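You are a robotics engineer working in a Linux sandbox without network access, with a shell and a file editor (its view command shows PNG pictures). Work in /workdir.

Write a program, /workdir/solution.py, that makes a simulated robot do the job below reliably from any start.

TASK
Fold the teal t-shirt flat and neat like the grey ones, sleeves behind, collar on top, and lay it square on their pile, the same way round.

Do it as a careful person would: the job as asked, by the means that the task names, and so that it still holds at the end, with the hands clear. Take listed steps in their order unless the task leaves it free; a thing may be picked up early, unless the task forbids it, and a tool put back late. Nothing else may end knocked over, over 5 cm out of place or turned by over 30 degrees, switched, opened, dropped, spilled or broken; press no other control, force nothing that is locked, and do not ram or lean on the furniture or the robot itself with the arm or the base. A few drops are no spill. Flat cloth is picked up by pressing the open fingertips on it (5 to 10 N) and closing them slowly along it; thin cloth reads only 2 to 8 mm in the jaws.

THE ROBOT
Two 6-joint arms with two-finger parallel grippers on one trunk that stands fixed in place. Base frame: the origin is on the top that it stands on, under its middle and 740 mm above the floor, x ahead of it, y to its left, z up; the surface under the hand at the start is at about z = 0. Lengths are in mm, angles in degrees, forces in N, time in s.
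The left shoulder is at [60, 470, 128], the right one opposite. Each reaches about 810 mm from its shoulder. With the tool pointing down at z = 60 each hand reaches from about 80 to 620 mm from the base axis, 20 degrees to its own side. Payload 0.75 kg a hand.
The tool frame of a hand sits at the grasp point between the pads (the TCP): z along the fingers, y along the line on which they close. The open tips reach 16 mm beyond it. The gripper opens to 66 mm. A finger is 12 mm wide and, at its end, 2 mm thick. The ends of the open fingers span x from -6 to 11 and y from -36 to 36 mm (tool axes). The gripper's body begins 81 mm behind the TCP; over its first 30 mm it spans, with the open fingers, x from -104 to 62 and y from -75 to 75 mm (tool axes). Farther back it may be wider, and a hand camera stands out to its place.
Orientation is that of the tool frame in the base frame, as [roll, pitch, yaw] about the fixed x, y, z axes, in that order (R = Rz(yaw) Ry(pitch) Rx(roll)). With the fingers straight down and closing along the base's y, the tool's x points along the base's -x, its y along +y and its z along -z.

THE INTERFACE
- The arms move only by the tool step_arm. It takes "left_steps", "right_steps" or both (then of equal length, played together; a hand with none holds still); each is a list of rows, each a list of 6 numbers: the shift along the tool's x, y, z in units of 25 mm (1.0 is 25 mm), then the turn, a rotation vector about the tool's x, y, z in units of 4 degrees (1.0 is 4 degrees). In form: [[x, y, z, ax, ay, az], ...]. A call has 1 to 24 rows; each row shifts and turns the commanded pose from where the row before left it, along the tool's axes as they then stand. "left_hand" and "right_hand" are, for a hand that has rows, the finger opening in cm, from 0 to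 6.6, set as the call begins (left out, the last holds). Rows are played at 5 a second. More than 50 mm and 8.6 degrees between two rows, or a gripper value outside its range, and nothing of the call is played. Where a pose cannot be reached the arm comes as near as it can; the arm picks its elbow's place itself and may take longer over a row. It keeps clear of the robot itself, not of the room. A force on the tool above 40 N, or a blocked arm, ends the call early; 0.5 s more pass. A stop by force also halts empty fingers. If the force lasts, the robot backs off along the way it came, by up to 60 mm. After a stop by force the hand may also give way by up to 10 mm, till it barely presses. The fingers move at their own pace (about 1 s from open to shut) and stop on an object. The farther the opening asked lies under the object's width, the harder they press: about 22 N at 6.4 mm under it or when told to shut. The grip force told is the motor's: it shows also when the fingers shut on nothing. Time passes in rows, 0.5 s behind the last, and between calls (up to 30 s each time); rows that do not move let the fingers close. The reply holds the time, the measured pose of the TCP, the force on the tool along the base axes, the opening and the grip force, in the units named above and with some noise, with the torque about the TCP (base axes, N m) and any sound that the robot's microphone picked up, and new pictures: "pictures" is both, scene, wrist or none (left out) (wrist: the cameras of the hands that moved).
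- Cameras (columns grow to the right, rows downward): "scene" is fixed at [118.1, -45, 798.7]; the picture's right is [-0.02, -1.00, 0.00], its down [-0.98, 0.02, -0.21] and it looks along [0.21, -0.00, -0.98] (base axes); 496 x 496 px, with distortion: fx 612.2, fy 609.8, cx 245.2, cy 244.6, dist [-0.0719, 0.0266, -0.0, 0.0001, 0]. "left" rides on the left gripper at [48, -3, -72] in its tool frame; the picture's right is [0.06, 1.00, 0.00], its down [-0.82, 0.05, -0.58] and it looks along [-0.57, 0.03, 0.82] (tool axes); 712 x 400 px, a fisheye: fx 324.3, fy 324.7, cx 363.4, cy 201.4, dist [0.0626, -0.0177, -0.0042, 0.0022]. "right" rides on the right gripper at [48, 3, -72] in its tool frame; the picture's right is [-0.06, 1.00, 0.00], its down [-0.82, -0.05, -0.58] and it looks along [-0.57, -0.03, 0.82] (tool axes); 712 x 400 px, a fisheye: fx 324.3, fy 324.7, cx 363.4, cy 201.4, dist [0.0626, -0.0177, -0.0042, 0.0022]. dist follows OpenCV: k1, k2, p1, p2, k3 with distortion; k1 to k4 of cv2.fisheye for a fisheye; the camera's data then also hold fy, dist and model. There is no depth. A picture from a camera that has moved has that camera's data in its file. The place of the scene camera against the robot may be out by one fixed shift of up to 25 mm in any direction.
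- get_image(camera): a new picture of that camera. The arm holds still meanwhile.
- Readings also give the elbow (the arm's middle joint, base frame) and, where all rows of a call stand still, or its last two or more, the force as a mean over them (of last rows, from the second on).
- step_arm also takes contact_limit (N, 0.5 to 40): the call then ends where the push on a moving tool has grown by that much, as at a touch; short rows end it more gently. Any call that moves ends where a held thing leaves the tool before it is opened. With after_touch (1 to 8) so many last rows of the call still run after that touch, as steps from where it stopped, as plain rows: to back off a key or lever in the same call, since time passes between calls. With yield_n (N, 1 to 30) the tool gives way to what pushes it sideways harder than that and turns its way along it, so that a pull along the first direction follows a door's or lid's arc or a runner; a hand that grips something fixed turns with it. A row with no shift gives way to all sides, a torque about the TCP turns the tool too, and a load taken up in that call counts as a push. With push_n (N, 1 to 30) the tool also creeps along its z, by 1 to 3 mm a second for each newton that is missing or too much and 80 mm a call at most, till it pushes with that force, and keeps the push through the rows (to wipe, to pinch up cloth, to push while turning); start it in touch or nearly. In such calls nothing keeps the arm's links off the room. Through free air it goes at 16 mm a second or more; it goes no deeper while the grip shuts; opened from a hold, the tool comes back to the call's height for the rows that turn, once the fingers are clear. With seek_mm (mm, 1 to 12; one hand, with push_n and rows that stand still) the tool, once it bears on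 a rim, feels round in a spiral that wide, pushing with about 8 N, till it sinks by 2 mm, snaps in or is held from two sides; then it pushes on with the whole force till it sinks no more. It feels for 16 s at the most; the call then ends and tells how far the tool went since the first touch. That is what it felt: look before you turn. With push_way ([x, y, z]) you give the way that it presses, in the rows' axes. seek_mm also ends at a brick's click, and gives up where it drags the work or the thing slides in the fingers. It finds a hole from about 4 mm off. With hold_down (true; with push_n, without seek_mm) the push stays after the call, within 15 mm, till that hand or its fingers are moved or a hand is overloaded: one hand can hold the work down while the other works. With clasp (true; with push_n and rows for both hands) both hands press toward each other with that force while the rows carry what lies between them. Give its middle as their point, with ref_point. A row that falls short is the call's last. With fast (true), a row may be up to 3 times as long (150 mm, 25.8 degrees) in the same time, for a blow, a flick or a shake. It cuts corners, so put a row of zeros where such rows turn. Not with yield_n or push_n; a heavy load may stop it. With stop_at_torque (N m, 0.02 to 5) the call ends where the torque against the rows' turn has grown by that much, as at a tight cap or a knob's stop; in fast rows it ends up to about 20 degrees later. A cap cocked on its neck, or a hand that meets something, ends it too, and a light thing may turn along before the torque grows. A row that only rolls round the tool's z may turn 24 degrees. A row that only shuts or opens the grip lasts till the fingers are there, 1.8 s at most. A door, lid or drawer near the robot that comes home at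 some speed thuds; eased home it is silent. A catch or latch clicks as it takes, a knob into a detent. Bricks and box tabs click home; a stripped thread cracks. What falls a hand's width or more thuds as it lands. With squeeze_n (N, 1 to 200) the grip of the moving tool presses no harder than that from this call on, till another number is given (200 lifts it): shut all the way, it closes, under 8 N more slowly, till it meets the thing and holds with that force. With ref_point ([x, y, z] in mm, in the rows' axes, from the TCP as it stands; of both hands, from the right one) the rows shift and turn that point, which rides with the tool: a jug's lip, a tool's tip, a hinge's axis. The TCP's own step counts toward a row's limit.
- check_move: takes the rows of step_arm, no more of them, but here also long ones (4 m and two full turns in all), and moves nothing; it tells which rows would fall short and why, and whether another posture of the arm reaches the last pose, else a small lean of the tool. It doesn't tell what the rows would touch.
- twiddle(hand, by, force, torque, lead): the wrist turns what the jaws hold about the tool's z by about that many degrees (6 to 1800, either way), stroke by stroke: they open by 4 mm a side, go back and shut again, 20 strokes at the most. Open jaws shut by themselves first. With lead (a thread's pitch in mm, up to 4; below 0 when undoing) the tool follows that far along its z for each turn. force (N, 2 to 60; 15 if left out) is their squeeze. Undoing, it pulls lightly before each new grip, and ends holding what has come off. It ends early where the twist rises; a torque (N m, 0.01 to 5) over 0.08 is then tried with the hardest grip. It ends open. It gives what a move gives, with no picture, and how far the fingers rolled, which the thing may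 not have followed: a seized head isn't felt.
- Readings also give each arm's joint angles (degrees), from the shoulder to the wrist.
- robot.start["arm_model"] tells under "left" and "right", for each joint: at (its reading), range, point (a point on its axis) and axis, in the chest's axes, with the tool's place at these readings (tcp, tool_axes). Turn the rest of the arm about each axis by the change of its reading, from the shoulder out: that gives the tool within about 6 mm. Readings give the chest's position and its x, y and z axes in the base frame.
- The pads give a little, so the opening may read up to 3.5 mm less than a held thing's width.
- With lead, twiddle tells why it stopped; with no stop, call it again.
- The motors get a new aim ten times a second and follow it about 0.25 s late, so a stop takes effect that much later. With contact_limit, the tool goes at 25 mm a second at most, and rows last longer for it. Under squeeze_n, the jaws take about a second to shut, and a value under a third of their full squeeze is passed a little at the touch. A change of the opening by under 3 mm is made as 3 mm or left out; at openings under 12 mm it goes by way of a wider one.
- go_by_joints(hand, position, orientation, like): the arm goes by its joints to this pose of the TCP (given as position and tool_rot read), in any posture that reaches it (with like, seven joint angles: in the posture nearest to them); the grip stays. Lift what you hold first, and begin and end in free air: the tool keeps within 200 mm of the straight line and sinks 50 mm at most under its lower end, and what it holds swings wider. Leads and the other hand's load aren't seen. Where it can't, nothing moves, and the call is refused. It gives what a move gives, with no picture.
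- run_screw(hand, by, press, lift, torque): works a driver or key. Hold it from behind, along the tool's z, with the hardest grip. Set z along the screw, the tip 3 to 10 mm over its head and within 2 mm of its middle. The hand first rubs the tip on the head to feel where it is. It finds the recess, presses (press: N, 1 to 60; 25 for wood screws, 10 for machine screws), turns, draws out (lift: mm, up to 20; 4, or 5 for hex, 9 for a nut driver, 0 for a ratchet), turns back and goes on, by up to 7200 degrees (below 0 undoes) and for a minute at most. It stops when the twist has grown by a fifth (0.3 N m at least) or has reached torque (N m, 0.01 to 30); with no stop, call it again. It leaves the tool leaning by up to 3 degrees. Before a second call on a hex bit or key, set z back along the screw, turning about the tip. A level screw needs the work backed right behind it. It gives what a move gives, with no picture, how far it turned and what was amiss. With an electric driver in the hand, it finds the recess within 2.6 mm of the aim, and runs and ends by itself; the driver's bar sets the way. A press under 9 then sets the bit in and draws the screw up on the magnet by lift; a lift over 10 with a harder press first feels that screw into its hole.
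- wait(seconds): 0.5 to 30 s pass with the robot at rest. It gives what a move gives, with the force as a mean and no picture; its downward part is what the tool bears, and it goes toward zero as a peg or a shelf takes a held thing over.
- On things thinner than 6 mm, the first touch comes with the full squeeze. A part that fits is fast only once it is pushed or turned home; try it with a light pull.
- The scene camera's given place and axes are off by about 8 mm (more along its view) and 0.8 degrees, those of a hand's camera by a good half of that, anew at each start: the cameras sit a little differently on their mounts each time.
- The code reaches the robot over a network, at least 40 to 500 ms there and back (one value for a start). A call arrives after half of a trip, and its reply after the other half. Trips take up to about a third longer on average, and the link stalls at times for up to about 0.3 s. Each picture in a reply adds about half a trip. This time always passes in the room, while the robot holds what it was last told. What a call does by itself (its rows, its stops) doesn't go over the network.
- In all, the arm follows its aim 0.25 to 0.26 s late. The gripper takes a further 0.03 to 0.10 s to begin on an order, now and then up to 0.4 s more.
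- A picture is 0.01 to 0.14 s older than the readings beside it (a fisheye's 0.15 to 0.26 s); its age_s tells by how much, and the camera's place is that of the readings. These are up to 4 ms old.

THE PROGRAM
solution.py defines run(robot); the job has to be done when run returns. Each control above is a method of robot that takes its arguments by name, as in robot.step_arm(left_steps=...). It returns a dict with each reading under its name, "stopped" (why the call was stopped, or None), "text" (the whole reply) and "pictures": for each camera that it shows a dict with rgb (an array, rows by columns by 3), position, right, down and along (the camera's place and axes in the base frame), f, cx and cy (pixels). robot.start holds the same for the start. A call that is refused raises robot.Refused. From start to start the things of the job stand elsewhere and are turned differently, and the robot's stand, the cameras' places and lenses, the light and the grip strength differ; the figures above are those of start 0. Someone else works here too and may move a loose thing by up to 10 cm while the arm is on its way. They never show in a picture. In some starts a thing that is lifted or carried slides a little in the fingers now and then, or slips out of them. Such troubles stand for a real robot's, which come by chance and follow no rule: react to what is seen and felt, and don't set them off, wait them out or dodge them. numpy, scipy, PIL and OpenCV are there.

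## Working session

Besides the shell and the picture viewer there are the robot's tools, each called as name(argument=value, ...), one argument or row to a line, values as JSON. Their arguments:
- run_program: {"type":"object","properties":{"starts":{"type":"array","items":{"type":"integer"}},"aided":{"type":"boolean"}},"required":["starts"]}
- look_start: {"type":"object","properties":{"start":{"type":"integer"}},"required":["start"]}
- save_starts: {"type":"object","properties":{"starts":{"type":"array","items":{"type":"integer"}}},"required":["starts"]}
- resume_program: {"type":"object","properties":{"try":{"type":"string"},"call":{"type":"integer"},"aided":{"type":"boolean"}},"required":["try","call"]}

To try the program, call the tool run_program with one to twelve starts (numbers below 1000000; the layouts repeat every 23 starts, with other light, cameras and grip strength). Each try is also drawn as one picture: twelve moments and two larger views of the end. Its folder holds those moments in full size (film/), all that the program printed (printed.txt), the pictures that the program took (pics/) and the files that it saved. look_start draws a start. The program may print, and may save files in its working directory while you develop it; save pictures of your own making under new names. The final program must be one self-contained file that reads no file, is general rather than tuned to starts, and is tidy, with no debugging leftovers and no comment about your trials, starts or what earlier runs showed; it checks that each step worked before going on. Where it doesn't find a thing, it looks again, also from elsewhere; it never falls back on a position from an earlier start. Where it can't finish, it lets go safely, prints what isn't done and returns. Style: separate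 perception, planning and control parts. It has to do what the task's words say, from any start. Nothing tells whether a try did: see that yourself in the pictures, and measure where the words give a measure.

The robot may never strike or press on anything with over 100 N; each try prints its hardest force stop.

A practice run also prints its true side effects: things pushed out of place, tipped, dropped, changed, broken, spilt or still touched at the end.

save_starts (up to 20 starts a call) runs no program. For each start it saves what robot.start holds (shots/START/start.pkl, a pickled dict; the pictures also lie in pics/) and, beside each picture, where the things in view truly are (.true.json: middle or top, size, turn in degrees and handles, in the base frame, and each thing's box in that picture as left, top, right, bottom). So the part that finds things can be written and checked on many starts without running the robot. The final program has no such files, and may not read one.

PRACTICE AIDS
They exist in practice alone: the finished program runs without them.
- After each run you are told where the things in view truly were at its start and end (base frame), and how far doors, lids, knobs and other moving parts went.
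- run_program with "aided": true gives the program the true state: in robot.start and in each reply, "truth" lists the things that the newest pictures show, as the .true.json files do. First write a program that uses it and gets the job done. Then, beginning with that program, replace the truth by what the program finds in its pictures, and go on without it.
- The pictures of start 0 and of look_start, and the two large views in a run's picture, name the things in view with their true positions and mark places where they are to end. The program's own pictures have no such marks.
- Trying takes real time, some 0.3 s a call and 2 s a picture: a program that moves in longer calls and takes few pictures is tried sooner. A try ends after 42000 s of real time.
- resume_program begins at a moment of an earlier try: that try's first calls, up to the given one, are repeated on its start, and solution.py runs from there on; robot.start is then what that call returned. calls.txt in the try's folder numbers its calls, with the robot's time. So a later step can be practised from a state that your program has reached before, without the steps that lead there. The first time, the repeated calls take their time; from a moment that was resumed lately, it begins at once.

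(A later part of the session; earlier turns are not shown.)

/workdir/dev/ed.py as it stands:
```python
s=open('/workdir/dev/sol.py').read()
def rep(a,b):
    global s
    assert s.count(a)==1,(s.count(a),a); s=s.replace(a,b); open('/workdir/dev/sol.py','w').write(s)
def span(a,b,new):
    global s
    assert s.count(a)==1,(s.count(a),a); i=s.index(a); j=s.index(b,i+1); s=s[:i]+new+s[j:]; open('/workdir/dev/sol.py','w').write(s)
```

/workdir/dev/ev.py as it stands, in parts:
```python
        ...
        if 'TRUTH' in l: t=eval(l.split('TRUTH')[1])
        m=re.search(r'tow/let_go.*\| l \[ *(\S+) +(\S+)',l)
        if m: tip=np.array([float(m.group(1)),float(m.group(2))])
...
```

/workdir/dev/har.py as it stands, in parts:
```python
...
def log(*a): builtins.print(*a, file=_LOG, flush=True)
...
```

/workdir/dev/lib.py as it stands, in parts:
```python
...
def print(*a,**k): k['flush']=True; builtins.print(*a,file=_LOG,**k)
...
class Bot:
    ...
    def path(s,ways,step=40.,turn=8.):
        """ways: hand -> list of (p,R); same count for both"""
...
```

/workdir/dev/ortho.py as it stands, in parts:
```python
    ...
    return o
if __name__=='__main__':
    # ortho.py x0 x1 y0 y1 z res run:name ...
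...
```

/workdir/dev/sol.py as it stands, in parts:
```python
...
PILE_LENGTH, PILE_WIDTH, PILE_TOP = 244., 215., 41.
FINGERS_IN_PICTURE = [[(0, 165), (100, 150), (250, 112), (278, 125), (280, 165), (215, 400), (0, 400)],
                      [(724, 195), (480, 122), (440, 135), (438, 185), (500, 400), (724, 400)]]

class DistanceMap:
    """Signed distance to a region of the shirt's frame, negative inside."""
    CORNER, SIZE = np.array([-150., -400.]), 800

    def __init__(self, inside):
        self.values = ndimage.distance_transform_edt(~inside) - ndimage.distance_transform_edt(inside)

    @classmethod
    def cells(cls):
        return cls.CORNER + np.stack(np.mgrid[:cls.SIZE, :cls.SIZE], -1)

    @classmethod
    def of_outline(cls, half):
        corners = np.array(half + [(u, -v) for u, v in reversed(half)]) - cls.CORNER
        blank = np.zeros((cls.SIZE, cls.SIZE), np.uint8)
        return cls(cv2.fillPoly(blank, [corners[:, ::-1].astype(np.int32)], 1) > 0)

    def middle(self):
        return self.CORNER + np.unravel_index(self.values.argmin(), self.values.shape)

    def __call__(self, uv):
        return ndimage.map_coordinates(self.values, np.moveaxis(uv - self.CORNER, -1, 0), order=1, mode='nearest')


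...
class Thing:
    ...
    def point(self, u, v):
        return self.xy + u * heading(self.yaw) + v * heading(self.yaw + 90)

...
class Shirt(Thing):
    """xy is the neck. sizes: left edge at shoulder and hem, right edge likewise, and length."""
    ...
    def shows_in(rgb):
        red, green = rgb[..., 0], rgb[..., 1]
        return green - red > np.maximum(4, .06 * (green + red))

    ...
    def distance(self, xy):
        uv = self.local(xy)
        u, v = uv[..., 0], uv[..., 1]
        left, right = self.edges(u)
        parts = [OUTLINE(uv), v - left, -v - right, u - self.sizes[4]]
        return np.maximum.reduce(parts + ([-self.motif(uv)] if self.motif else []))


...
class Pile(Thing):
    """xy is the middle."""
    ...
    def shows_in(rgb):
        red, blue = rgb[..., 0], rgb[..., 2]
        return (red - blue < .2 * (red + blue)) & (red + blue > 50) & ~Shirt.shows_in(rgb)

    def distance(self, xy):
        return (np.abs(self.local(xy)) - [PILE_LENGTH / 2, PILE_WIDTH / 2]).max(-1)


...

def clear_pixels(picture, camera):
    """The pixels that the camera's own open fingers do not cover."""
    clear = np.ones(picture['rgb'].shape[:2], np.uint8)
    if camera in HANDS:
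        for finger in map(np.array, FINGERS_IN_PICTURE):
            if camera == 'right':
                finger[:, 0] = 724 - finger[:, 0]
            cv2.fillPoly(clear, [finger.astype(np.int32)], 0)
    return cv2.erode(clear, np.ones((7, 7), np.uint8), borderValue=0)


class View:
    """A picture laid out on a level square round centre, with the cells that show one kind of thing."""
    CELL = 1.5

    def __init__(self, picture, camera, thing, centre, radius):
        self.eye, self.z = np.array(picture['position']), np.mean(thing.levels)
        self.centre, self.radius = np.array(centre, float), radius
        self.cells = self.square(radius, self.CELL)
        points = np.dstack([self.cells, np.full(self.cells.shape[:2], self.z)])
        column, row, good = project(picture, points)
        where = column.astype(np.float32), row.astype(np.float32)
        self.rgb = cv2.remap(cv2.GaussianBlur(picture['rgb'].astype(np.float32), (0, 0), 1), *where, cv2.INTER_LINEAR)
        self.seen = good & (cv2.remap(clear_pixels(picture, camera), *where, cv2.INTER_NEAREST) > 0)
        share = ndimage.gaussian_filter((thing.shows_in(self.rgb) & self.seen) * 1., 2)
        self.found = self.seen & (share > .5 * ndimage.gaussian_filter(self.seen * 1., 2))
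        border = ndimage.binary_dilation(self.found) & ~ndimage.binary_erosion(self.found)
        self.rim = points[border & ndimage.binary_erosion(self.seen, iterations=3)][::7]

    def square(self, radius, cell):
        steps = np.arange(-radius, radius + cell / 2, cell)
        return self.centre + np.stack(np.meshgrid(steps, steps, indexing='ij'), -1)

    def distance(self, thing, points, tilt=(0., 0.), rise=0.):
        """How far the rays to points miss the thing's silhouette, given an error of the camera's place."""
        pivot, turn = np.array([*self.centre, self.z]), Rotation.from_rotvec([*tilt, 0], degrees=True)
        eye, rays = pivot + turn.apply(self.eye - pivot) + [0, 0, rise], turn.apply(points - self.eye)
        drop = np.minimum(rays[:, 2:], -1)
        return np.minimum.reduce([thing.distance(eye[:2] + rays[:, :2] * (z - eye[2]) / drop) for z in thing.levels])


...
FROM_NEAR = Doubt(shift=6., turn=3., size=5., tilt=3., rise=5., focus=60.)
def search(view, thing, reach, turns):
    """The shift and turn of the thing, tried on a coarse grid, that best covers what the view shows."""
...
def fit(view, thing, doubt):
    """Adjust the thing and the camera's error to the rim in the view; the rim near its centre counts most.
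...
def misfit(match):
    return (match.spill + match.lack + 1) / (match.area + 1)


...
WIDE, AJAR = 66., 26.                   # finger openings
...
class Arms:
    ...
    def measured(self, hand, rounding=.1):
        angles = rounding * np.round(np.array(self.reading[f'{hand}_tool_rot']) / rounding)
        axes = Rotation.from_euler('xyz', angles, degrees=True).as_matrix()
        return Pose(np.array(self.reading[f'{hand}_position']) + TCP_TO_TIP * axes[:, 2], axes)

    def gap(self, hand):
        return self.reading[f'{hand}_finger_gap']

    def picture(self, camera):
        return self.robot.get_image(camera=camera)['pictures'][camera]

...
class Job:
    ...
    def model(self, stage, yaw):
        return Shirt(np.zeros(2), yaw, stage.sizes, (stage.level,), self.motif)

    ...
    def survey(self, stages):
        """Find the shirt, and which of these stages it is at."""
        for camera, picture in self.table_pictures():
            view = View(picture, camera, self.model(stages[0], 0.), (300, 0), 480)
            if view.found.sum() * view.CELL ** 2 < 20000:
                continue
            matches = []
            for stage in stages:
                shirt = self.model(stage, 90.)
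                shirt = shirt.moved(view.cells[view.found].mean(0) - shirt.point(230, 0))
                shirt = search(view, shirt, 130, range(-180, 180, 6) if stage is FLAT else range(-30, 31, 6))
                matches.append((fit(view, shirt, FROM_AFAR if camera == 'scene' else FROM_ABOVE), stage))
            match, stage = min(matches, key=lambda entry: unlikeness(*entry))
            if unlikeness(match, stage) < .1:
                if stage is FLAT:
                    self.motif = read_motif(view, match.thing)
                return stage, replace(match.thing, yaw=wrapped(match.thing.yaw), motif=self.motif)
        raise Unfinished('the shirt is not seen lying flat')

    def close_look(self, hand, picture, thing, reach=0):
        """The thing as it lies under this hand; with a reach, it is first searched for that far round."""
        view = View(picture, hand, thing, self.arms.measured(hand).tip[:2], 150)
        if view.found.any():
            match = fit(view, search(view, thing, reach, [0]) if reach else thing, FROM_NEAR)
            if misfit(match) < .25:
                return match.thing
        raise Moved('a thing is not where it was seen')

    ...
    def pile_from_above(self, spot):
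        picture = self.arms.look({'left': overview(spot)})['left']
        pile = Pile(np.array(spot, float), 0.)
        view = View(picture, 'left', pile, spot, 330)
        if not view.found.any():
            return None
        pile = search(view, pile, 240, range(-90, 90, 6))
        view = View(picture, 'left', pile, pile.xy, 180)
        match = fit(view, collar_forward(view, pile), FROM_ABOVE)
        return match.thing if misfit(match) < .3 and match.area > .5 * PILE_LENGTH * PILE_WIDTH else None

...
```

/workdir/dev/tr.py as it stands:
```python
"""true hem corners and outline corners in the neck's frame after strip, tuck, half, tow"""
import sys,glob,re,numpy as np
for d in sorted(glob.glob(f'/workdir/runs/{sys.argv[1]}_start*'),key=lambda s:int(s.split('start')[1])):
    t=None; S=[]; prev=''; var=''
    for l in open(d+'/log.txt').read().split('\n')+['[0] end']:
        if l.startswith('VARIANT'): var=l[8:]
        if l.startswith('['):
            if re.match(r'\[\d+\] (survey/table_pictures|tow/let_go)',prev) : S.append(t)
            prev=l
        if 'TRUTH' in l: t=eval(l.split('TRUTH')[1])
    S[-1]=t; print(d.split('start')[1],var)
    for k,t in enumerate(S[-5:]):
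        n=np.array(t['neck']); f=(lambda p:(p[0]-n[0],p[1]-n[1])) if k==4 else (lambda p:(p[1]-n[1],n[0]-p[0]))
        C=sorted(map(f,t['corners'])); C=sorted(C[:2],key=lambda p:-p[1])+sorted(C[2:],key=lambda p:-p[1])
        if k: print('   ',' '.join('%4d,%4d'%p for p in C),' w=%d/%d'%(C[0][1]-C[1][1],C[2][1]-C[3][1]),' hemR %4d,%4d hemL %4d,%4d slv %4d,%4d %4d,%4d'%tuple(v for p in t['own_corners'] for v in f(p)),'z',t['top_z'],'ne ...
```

View /workdir/tmp/o.png

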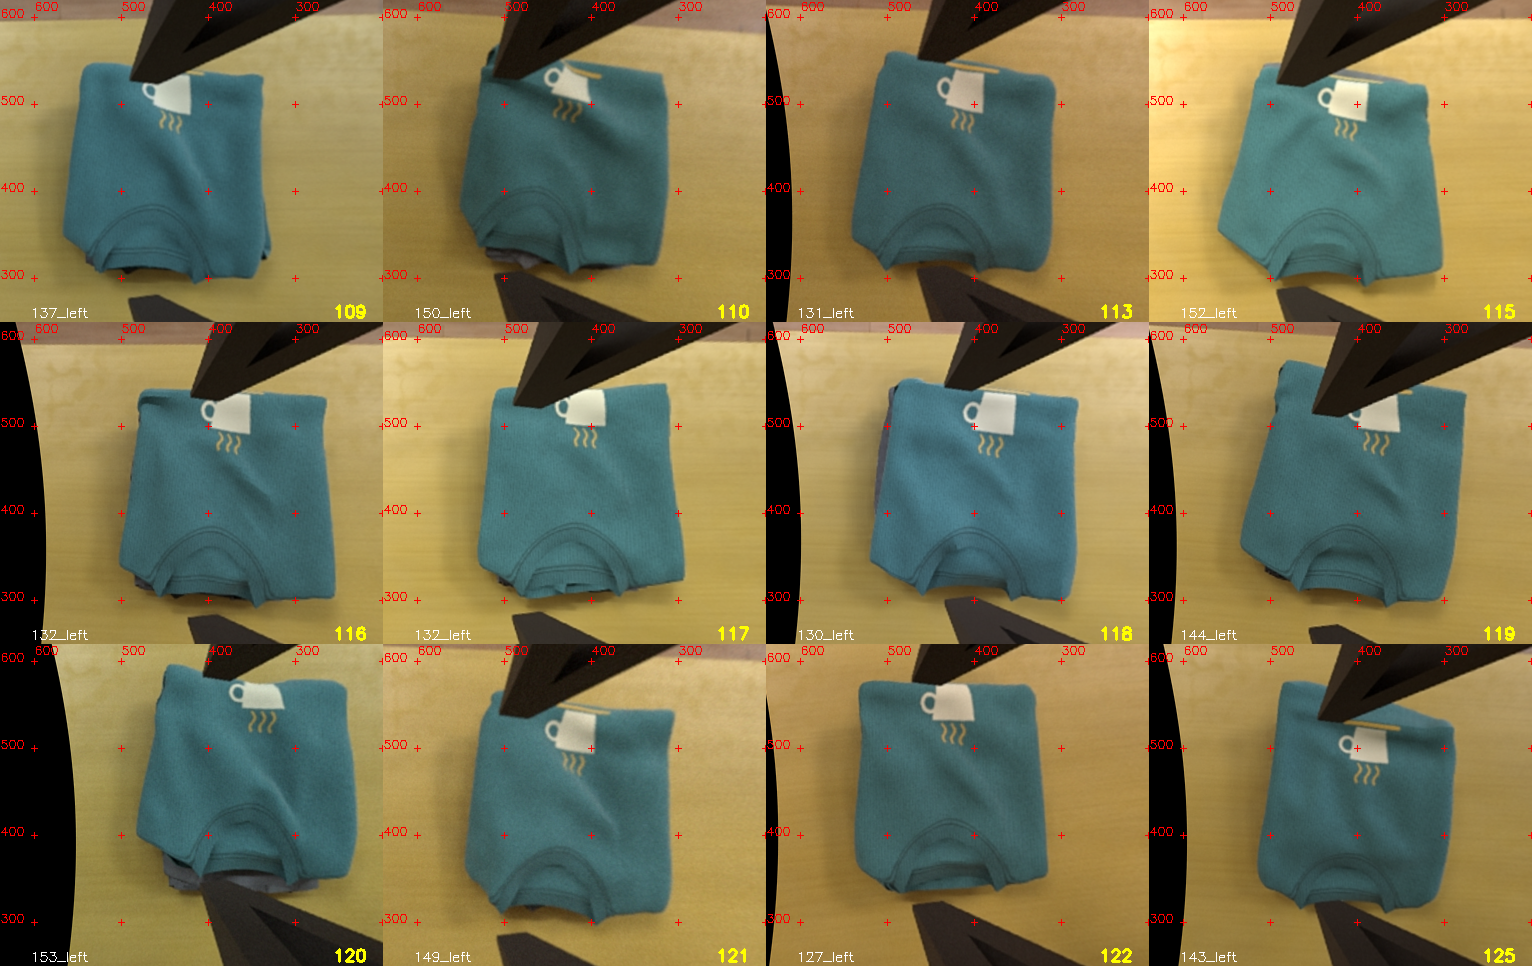

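```bash
cd /workdir; python3 dev/tr.py 045 | awk 'NR%5!=2' | sed 's/ slv.*z / z /'; python3 - <<'E'
import glob,cv2,numpy as np
R=[]
for s in (113,119,121,122,110):
    F=sorted(glob.glob(f'/workdir/runs/045_start{s}/pics/*_right.png'))[-6:]
    R.append(np.hstack([cv2.resize(np.clip(cv2.imread(f)[100:330,250:460]*1.3,0,255).astype(np.uint8),None,fx=1.25,fy=1.25) for f in F]))
cv2.imwrite('/workdir/tmp/o.png',np.vstack(R[:4]))
R=[]
for s in (113,121):
    F=sorted(glob.glob(f'/workdir/runs/045_start{s}/pics/*_left.png'))[-4:-1]
    R.append(np.hstack([cv2.resize(cv2.imread(f),None,fx=.72,fy=.72) for f in F]))
cv2.imwrite('/workdir/tmp/o2.png',np.vstack(R))
E
```

```text
109 HalfFold.SHEAR=34;TOW_HEIGHT=130
      -3, 110   22, -93  342, 143  384, -35  w=203/178  hemR  290,  15 hemL  273,  89 z 37 neck [295, -302]
       4, 114   13, -99  189, 117  228, -71  w=213/188  hemR  101, -33 hemL   61,  51 z 69 neck [268, 35]
      31, 103    5,-128  223,  76  205,-125  w=231/201  hemR   74, -74 hemL   25,  20 z 80 neck [329, 477]
110 HalfFold.SHEAR=20;TOW_HEIGHT=130
      15, 108   15,-112  371,  93  357, -86  w=220/179  hemR  282, -31 hemL  294,  40 z 53 neck [242, -306]
      39, 105   -1,-136  201,  57  201,-149  w=241/206  hemR   53, -90 hemL   80,  15 z 75 neck [224, 55]
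       3,  61   -2,-148  234,  55  214,-149  w=209/204  hemR   39,-115 hemL   48,   0 z 85 neck [337, 454]
113 HalfFold.SHEAR=20;TOW_HEIGHT=100
       3, 101   16,-102  371, 112  379, -57  w=203/169  hemR  297,  28 hemL  289,  48 z 33 neck [267, -325]
       5, 111   17,-111  208, 102  227, -82  w=222/184  hemR   89,  13 hemL   39,  39 z 65 neck [265, 12]
      20,  98    2,-124  232,  65  211,-118  w=222/183  hemR   60, -23 hemL   12,   1 z 82 neck [324, 439]
115 HalfFold.SHEAR=34;TOW_HEIGHT=130
       2, 105   30,-104  351, 133  376, -39  w=209/172  hemR  328,  28 hemL  277,  81 z 49 neck [280, -309]
      -4, 142   41,-113  182, 135  203, -58  w=255/193  hemR   38,   9 hemL   25,  67 z 59 neck [291, 48]
      48, 121    5,-139  236,  66  198,-119  w=260/185  hemR   13, -28 hemL   25,  37 z 87 neck [317, 437]
116 HalfFold.SHEAR=34;TOW_HEIGHT=130
      -4, 108   33,-109  345, 151  369, -24  w=217/175  hemR  274,  26 hemL  283,  94 z 39 neck [289, -305]
      -8, 108   36,-114  181, 127  227, -64  w=222/191  hemR   90, -12 hemL   59,  52 z 66 neck [261, 41]
      26, 105    6,-123  222,  84  216,-121  w=228/205  hemR   68, -50 hemL   39,  29 z 81 neck [327, 415]
117 HalfFold.SHEAR=20;TOW_HEIGHT=100
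       6,  99   18,-111  373, 105  374, -76  w=210/181  hemR  289,   0 hemL  287,  46 z 31 neck [260, -324]
      -9, 113   38,-105  174, 126  196, -67  w=218/193  hemR   72,  -5 hemL   11,  43 z 66 neck [288, 39]
      16, 102    7,-118  218,  86  220,-103  w=220/189  hemR   47, -36 hemL   -1,  31 z 78 neck [332, 421]
118 HalfFold.SHEAR=34;TOW_HEIGHT=100
       2, 113   22, -99  353, 150  381, -32  w=212/182  hemR  284,  32 hemL  284,  92 z 39 neck [289, -302]
      -7, 124   25, -97  198, 142  231, -44  w=221/186  hemR  104,   6 hemL   41,  79 z 60 neck [289, 43]
      26, 117   -3,-107  233,  82  208,-109  w=224/191  hemR   85, -35 hemL   44,  51 z 79 neck [323, 409]
119 HalfFold.SHEAR=34;TOW_HEIGHT=100
      18, 115   17,-100  388, 111  374, -81  w=215/192  hemR  298, -11 hemL  317,  67 z 33 neck [267, -330]
      31, 139    8,-102  217, 106  195, -98  w=241/204  hemR   84,  -2 hemL   59,  80 z 73 neck [295, 29]
      40, 126    4,-104  254,  95  226,-105  w=230/200  hemR   79, -15 hemL   50,  56 z 82 neck [322, 413]
120 HalfFold.SHEAR=20;TOW_HEIGHT=130
      14, 118   12,-100  373, 109  360, -82  w=218/191  hemR  279,  -2 hemL  293,  60 z 34 neck [251, -317]
      28, 129   -1,-104  191,  97  173,-113  w=233/210  hemR   63, -20 hemL   65,  60 z 80 neck [259, 53]
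      43, 127    0,-107  234,  86  207,-116  w=234/202  hemR   50, -31 hemL   49,  53 z 78 neck [351, 363]
121 HalfFold.SHEAR=20;TOW_HEIGHT=100
       2, 109   29,-108  369, 117  368, -54  w=217/171  hemR  287,   1 hemL  277,  74 z 47 neck [272, -311]
       2, 131   34,-115  198, 123  212, -79  w=246/202  hemR   68, -30 hemL   66,  67 z 63 neck [272, 36]
      26,  90    2,-119  239,  69  220,-120  w=209/189  hemR   43, -57 hemL   86,  44 z 83 neck [323, 435]
122 HalfFold.SHEAR=34;TOW_HEIGHT=100
       2, 104   18, -98  372, 117  370, -57  w=202/174  hemR  280, -13 hemL  288,  58 z 36 neck [264, -313]
       4, 112   20, -99  194, 109  210, -69  w=211/178  hemR   93, -29 hemL   50,  56 z 67 neck [271, 31]
      21, 105   -3,-105  222,  81  208,-105  w=210/186  hemR   65, -55 hemL   29,  29 z 76 neck [335, 429]
125 HalfFold.SHEAR=20;TOW_HEIGHT=130
       4, 107   14, -92  376, 124  369, -54  w=199/178  hemR  288,   3 hemL  314,  68 z 49 neck [270, -313]
       8, 121   13, -93  235, 121  227, -77  w=214/198  hemR  102,  -1 hemL   97,  81 z 60 neck [276, 22]
      18, 110   10,-107  258,  95  224,-103  w=217/198  hemR   87, -32 hemL   81,  62 z 84 neck [304, 405]
```

View /workdir/tmp/o.png

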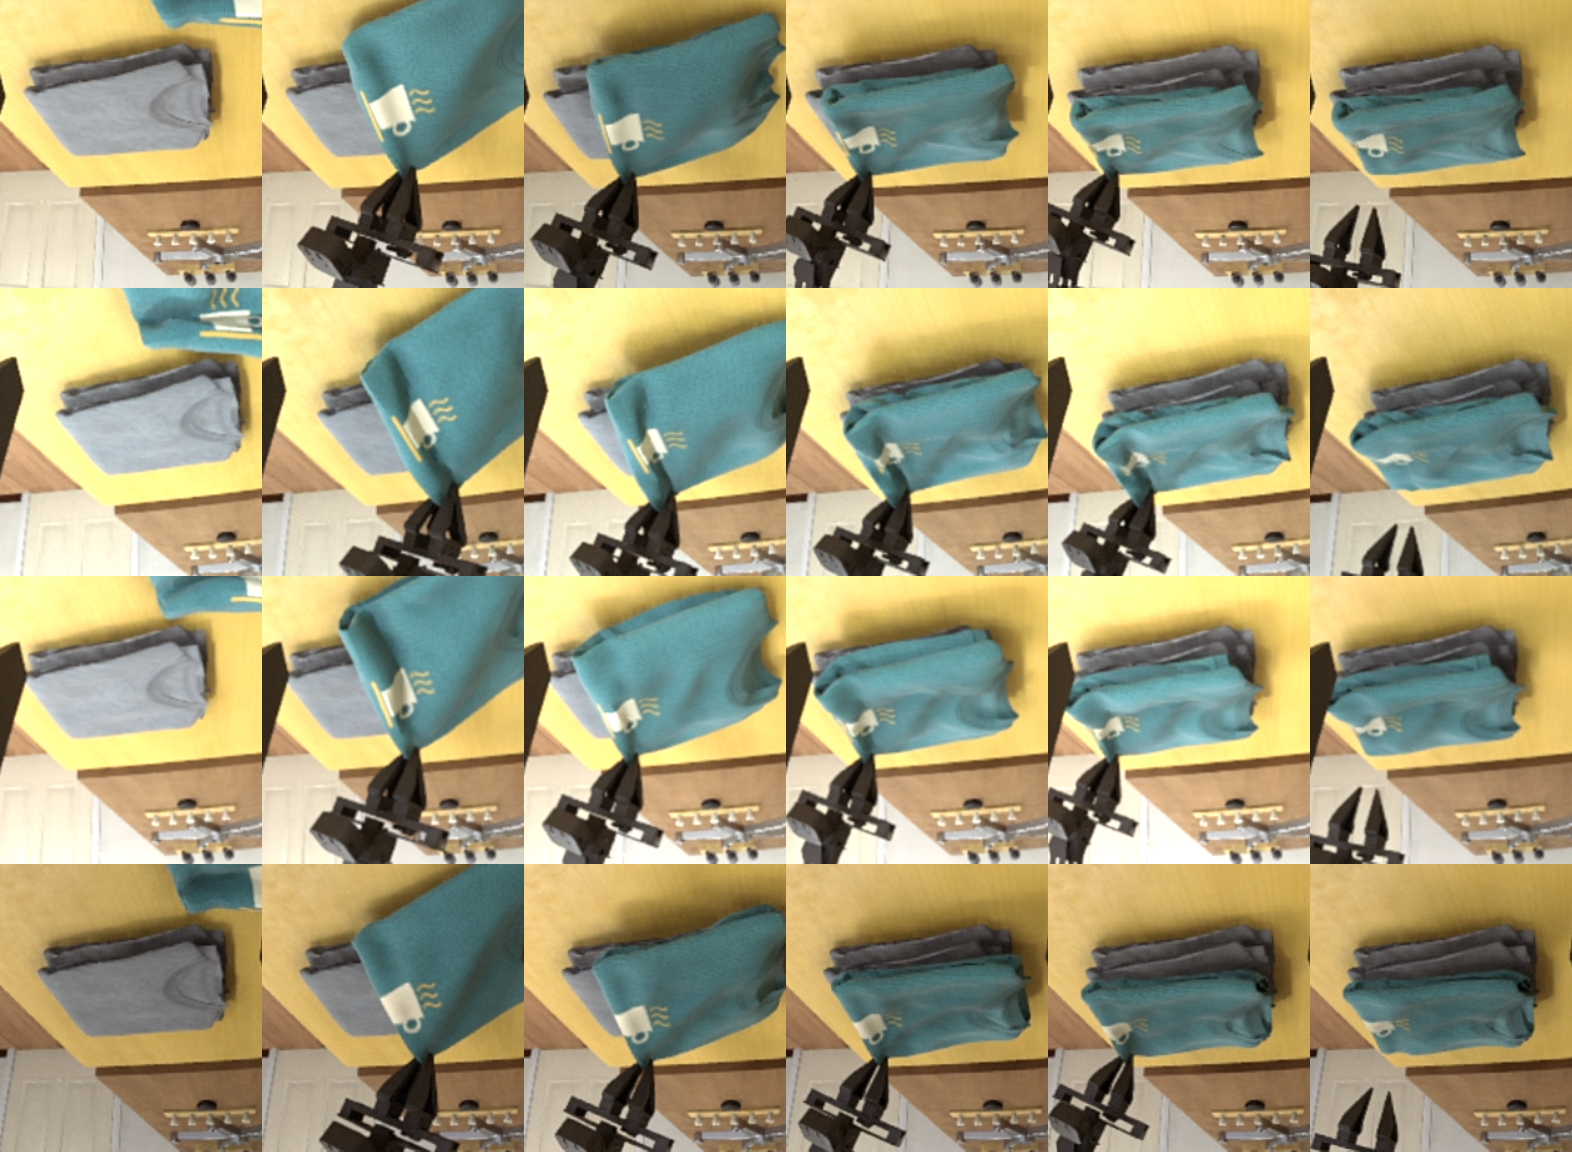

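View /workdir/tmp/o2.png

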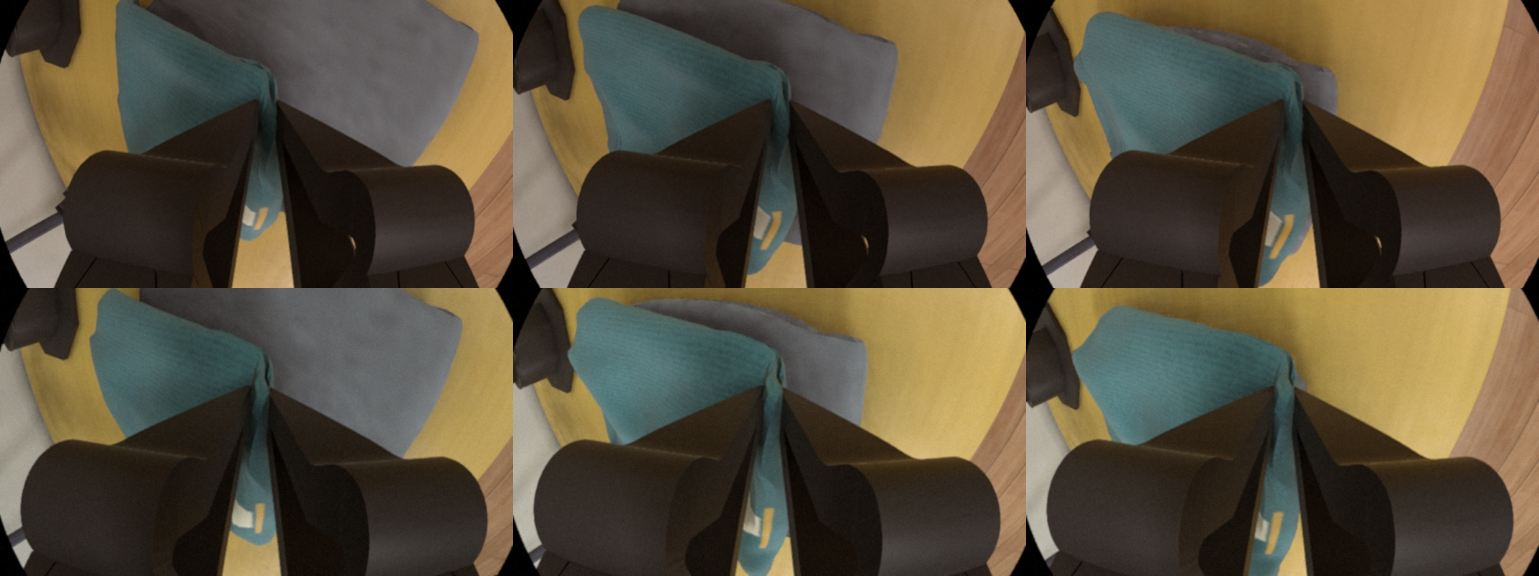

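```bash
cd /workdir; for s in 113 115 118 119; do echo $s; sed -n '/tow\/let_go/,$p' runs/045_start$s/log.txt | grep "GREY.*31.0\]\|\] tow [0-9].*| l" | sed 's/t=.*| l//;s/gap.*//' | tr '\n' ' '; echo; done; tail -3 runs/045_start113/calls.txt | cut -c1-300; ls runs/045_start113/pics | tail -5; cat runs/045_start113/pics/131_left.json | tr -d ' \n' | cut -c1-600; echo; cat dev/ortho.py | head -20
```

```text
113
[91] tow 17  [396 401 106] F=[-4  0 -1]  [94] tow 4  [461 442  95] F=[-5 -1 -2]      GREY [443.0, 418.0, 31.0] 89.0 [97] tow 3  [511 473  77] F=[-6  1  0]  [100] tow 2  [543 494  66] F=[-7  0 -2]  [104] tow 3  [556 495 125] F=[8 0 1]  
115
[109] tow 16  [382 407 135] F=[-4  0 -2]  [112] tow 4  [449 444 116] F=[-6  0 -2]      GREY [443.0, 415.0, 31.0] 86.0 [115] tow 3  [501 472  86] F=[-6 -1 -2]      GREY [449.0, 417.0, 31.0] 84.0 [118] tow 2  [535 491  67] F=[-8  0 -1]  [122] tow 3  [550 493 127] F=[8 0 1]  
118
[93] tow 16  [392 396 105] F=[-4  0 -2]  [96] tow 4  [462 436  94] F=[-5  0  0]      GREY [440.0, 415.0, 31.0] 89.0 [99] tow 3  [511 466  76] F=[-6 -1  0]      GREY [445.0, 419.0, 31.0] 89.0 [102] tow 2  [544 486  65] F=[-8 -1 -1]  [106] tow 3  [556 489 124] F=[7 0 2]  
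119
[105] tow 15  [390 405 106] F=[-3  0 -2]  [108] tow 4  [458 444  94] F=[-5 -1  0]      GREY [436.0, 413.0, 31.0] 90.0 [111] tow 3  [507 472  75] F=[-6 -1 -1]  [114] tow 2  [544 493  64] F=[-7  0 -1]  [118] tow 3  [555 496 124] F=[8 1 1]  
105 189.3 s get_image
106 191.4 s step_arm
107 191.5 s get_image
125_left.png
129_right.json
129_right.png
131_left.json
131_left.png
{"position":[424.4,502.1,398.8],"right":[0.9986,0.0529,-0.0053],"down":[0.0521,-0.9539,0.2956],"along":[0.0106,-0.2955,-0.9553],"f":324.3,"cx":363.4,"cy":201.4,"fy":324.7,"dist":[0.0626,-0.0177,-0.0042,0.0022],"model":"fisheye","age_s":0.183}

import sys, json, glob, numpy as np, cv2
def project(cam,P):
    d=P-np.array(cam['position']); X=d@np.array(cam['right']); Y=d@np.array(cam['down']); Z=d@np.array(cam['along'])
    k=cam['dist']
    if cam['model']=='fisheye':
        r=np.hypot(X,Y)+1e-9; t=np.arctan2(r,Z); td=t*(1+k[0]*t**2+k[1]*t**4+k[2]*t**6+k[3]*t**8); x=X/r*td; y=Y/r*td
        x=np.where(t<1.35,x,1e3)
    else:
        x=X/Z; y=Y/Z; r2=x*x+y*y; g=1+k[0]*r2+k[1]*r2*r2; x=x*g; y=y*g
    return cam['f']*x+cam['cx'],cam['fy']*y+cam['cy']
def ortho(f,x0,x1,y0,y1,z=4,res=1.):
    cam=json.load(open(f[:-4]+'.json')); im=cv2.imread(f)
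    xs=np.arange(x1,x0,-res); ys=np.arange(y1,y0,-res); X,Y=np.meshgrid(xs,ys,indexing='ij')
    u,v=project(cam,np.stack([X,Y,0*X+z],-1))
    o=cv2.remap(im,u.astype('f4'),v.astype('f4'),cv2.INTER_CUBIC)
    for x in range(int(np.ceil(x0/100))*100,int(x1),100):
        cv2.putText(o,str(x),(0,int((x1-x)/res)),0,.4,(0,0,255))
        for y in range(int(np.ceil(y0/100))*100,int(y1),100):
            cv2.drawMarker(o,(int((y1-y)/res),int((x1-x)/res)),(0,0,255),0,6)
            cv2.putText(o,str(y),(int((y1-y)/res),10),0,.4,(0,0,255))
```

```bash
cd /workdir; PYTHONPATH=dev python3 - <<'E'
from ed import *
span("FINGERS_IN_PICTURE = [[","\n\n\nclass DistanceMap",'''OPEN_FINGERS = [[(0, 165), (100, 150), (250, 112), (278, 125), (280, 165), (215, 400), (0, 400)],
                [(724, 195), (480, 122), (440, 135), (438, 185), (500, 400), (724, 400)]]
SHUT_FINGERS = [[(0, 235), (125, 195), (205, 195), (345, 122), (395, 122), (570, 210), (724, 225), (724, 400), (0, 400)]]
COVERED = {'scene': [], 'left': OPEN_FINGERS,
           'right': [[(724 - column, line) for column, line in finger] for finger in OPEN_FINGERS]}''')
span("def clear_pixels(","class View:",'''def clear_pixels(picture, covered):
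    """The pixels outside the outlines that the camera's own fingers cover."""
    clear = np.ones(picture['rgb'].shape[:2], np.uint8)
    for outline in covered:
        cv2.fillPoly(clear, [np.array(outline, np.int32)], 0)
    return cv2.erode(clear, np.ones((7, 7), np.uint8), borderValue=0)


''')
rep("def __init__(self, picture, camera, thing, centre, radius):","def __init__(self, picture, covered, thing, centre, radius):")
rep("""clear_pixels(picture, camera), *where, cv2.INTER_NEAREST) > 0)
""","""clear_pixels(picture, covered), *where, cv2.INTER_NEAREST) > 0)
        if isinstance(thing, Pile):
            self.seen &= ~ndimage.binary_dilation(ndimage.binary_opening(Shirt.shows_in(self.rgb), iterations=2), iterations=3)
""")
rep("View(picture, camera, self.model(","View(picture, COVERED[camera], self.model(")
rep("        view = View(picture, hand, thing, self.arms.measured(hand).tip[:2], 150)","""        covered = COVERED[hand] if self.arms.gap(hand) > AJAR else SHUT_FINGERS
        view = View(picture, covered, thing, self.arms.measured(hand).tip[:2], 150)""")
import ed
ed.s=ed.s.replace("View(picture, 'left',","View(picture, OPEN_FINGERS,"); open('/workdir/dev/sol.py','w').write(ed.s)
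E
cat > dev/t1.py <<'E'
import sys,glob,re,json,numpy as np,cv2
sys.path.insert(0,'/workdir/dev'); from sol import *
def load(f):
    p=json.load(open(f[:-4]+'.json')); p['rgb']=cv2.imread(f)[:,:,::-1]; p['position']=np.array(p['position']); return p
def overlay(view,t):
    im = np.clip(view.rgb[:, :, ::-1] * np.where(view.seen, 1.25, .8)[..., None], 0, 255).astype(np.uint8)
    P = np.dstack([view.cells, np.full(view.cells.shape[:2], view.z)]).reshape(-1, 3)
    ins = (view.distance(t, P) < 0).reshape(view.seen.shape)
    im[view.found & ~ndimage.binary_erosion(view.found)] = (255, 255, 255); im[ins & ~ndimage.binary_erosion(ins, border_value=1)] = (0, 0, 255)
    c = len(im) // 2; im = im[::-1, ::-1].copy(); cv2.drawMarker(im, (c, c), (0, 255, 255), 0, 8); return im
if __name__=='__main__':
  I=[]
  for d in sorted(glob.glob('/workdir/runs/045_*')):
    L=open(d+'/log.txt').read(); T=L[L.index('tow/let_go'):]
    tips=[np.array(list(map(float,m.split()))) for m in re.findall(r'\] tow \d+ .*\| l \[([^\]]*)\]',T)]
    G=[(np.array(eval(a)[:2]),float(b)) for a,b in re.findall(r'GREY (\[[^\]]*31.0\]) (\S+)',L)]
    tr=eval(re.findall(r'TRUTH (.*)',L)[-1]); fl=np.array(max(tr['corners'],key=lambda p:p[0]+p[1])[:2])
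    m=re.findall(r'Pile xy=\[([^\]]*)\] yaw=(\S+)',L)[-1]; pile=Pile(np.array(list(map(float,m[0].split()))),float(m[1])); first=pile
    F=sorted(glob.glob(d+'/pics/*_left.png'))[-4:-2]; o=''; ims=[]
    for f,tip,reach in zip(F,tips[1:3],(96,30)):
        v=View(load(f),SHUT_FINGERS,pile,tip[:2],150); mt=fit(v,search(v,pile,reach,[0]),FROM_NEAR); pile=mt.thing
        o+=f" {(pile.point(115,95)-first.point(115,95)).round()} {pile.yaw:.0f} m{misfit(mt):.2f}"; ims.append(overlay(v,pile))
    I.append(np.vstack(ims))
    print(d[-3:],'hover',(first.point(115,95)-G[0][0]-[113,97]).round(),o,'drag',G[-1][0]-G[0][0],'| tip-fit',(tips[3][:2]-pile.point(115,95)).round(),'corner-slab',fl-G[-1][0],'corner-tip',fl-tips[3][:2])
  cv2.imwrite('/workdir/tmp/o.png',np.vstack([np.hstack(I[:6]),np.hstack(I[6:])]))
E
python3 dev/t1.py
```

```text
109 hover [-13. -18.]  [5. 0.] 1 m0.00 [ 3. -1.] -0 m0.02 drag [1. 0.] | tip-fit [ 6. -1.] corner-slab [121.  95.] corner-tip [13. 18.]
110 hover [-11.  -6.]  [ 7. -8.] -1 m0.00 [ 2. -6.] -4 m0.00 drag [0. 0.] | tip-fit [ 3. 10.] corner-slab [141. 101.] corner-tip [34.  6.]
113 hover [ -7. -12.]  [22.  4.] -1 m0.00 [19.  4.] -2 m0.00 drag [13. 10.] | tip-fit [-12.  -3.] corner-slab [113.  86.] corner-tip [13. 10.]
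115 hover [-16. -15.]  [23.  4.] 1 m0.00 [31.  7.] -0 m0.02 drag [19.  9.] | tip-fit [-23.  -6.] corner-slab [104.  86.] corner-tip [18. 12.]
116 hover [-11. -20.]  [ 9. -5.] 1 m0.00 [ 5. -0.] 1 m0.00 drag [0. 0.] | tip-fit [ 4. -0.] corner-slab [119.  91.] corner-tip [ 9. 14.]
117 hover [-15. -14.]  [ 9. -1.] 1 m0.00 [3. 1.] -2 m0.00 drag [1. 0.] | tip-fit [4. 2.] corner-slab [119.  99.] corner-tip [15. 13.]
118 hover [ -7. -19.]  [21.  1.] -1 m0.00 [22.  6.] -1 m0.00 drag [15. 11.] | tip-fit [-14.  -6.] corner-slab [111.  72.] corner-tip [12.  5.]
119 hover [-11. -15.]  [17. -5.] -2 m0.00 [10. -1.] -4 m0.00 drag [6. 5.] | tip-fit [1. 4.] corner-slab [140.  95.] corner-tip [32. 15.]
120 hover [ -2. -13.]  [3. 0.] 3 m0.00 [1. 0.] 0 m0.00 drag [0. 0.] | tip-fit [4. 3.] corner-slab [155.  91.] corner-tip [39.  4.]
121 hover [-10.  -8.]  [13. -4.] 0 m0.00 [ 4. -0.] -3 m0.00 drag [0. 0.] | tip-fit [6. 2.] corner-slab [132.  96.] corner-tip [19.  5.]
122 hover [-6. -6.]  [3. 6.] 7 m0.00 [1. 2.] 3 m0.00 drag [2. 1.] | tip-fit [ 4. -7.] corner-slab [125. 101.] corner-tip [15. 16.]
125 hover [ -3. -21.]  [ -4. -11.] -2 m0.00 [-6. -3.] -4 m0.00 drag [1. 0.] | tip-fit [16.  4.] corner-slab [131.  92.] corner-tip [12. 15.]
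```

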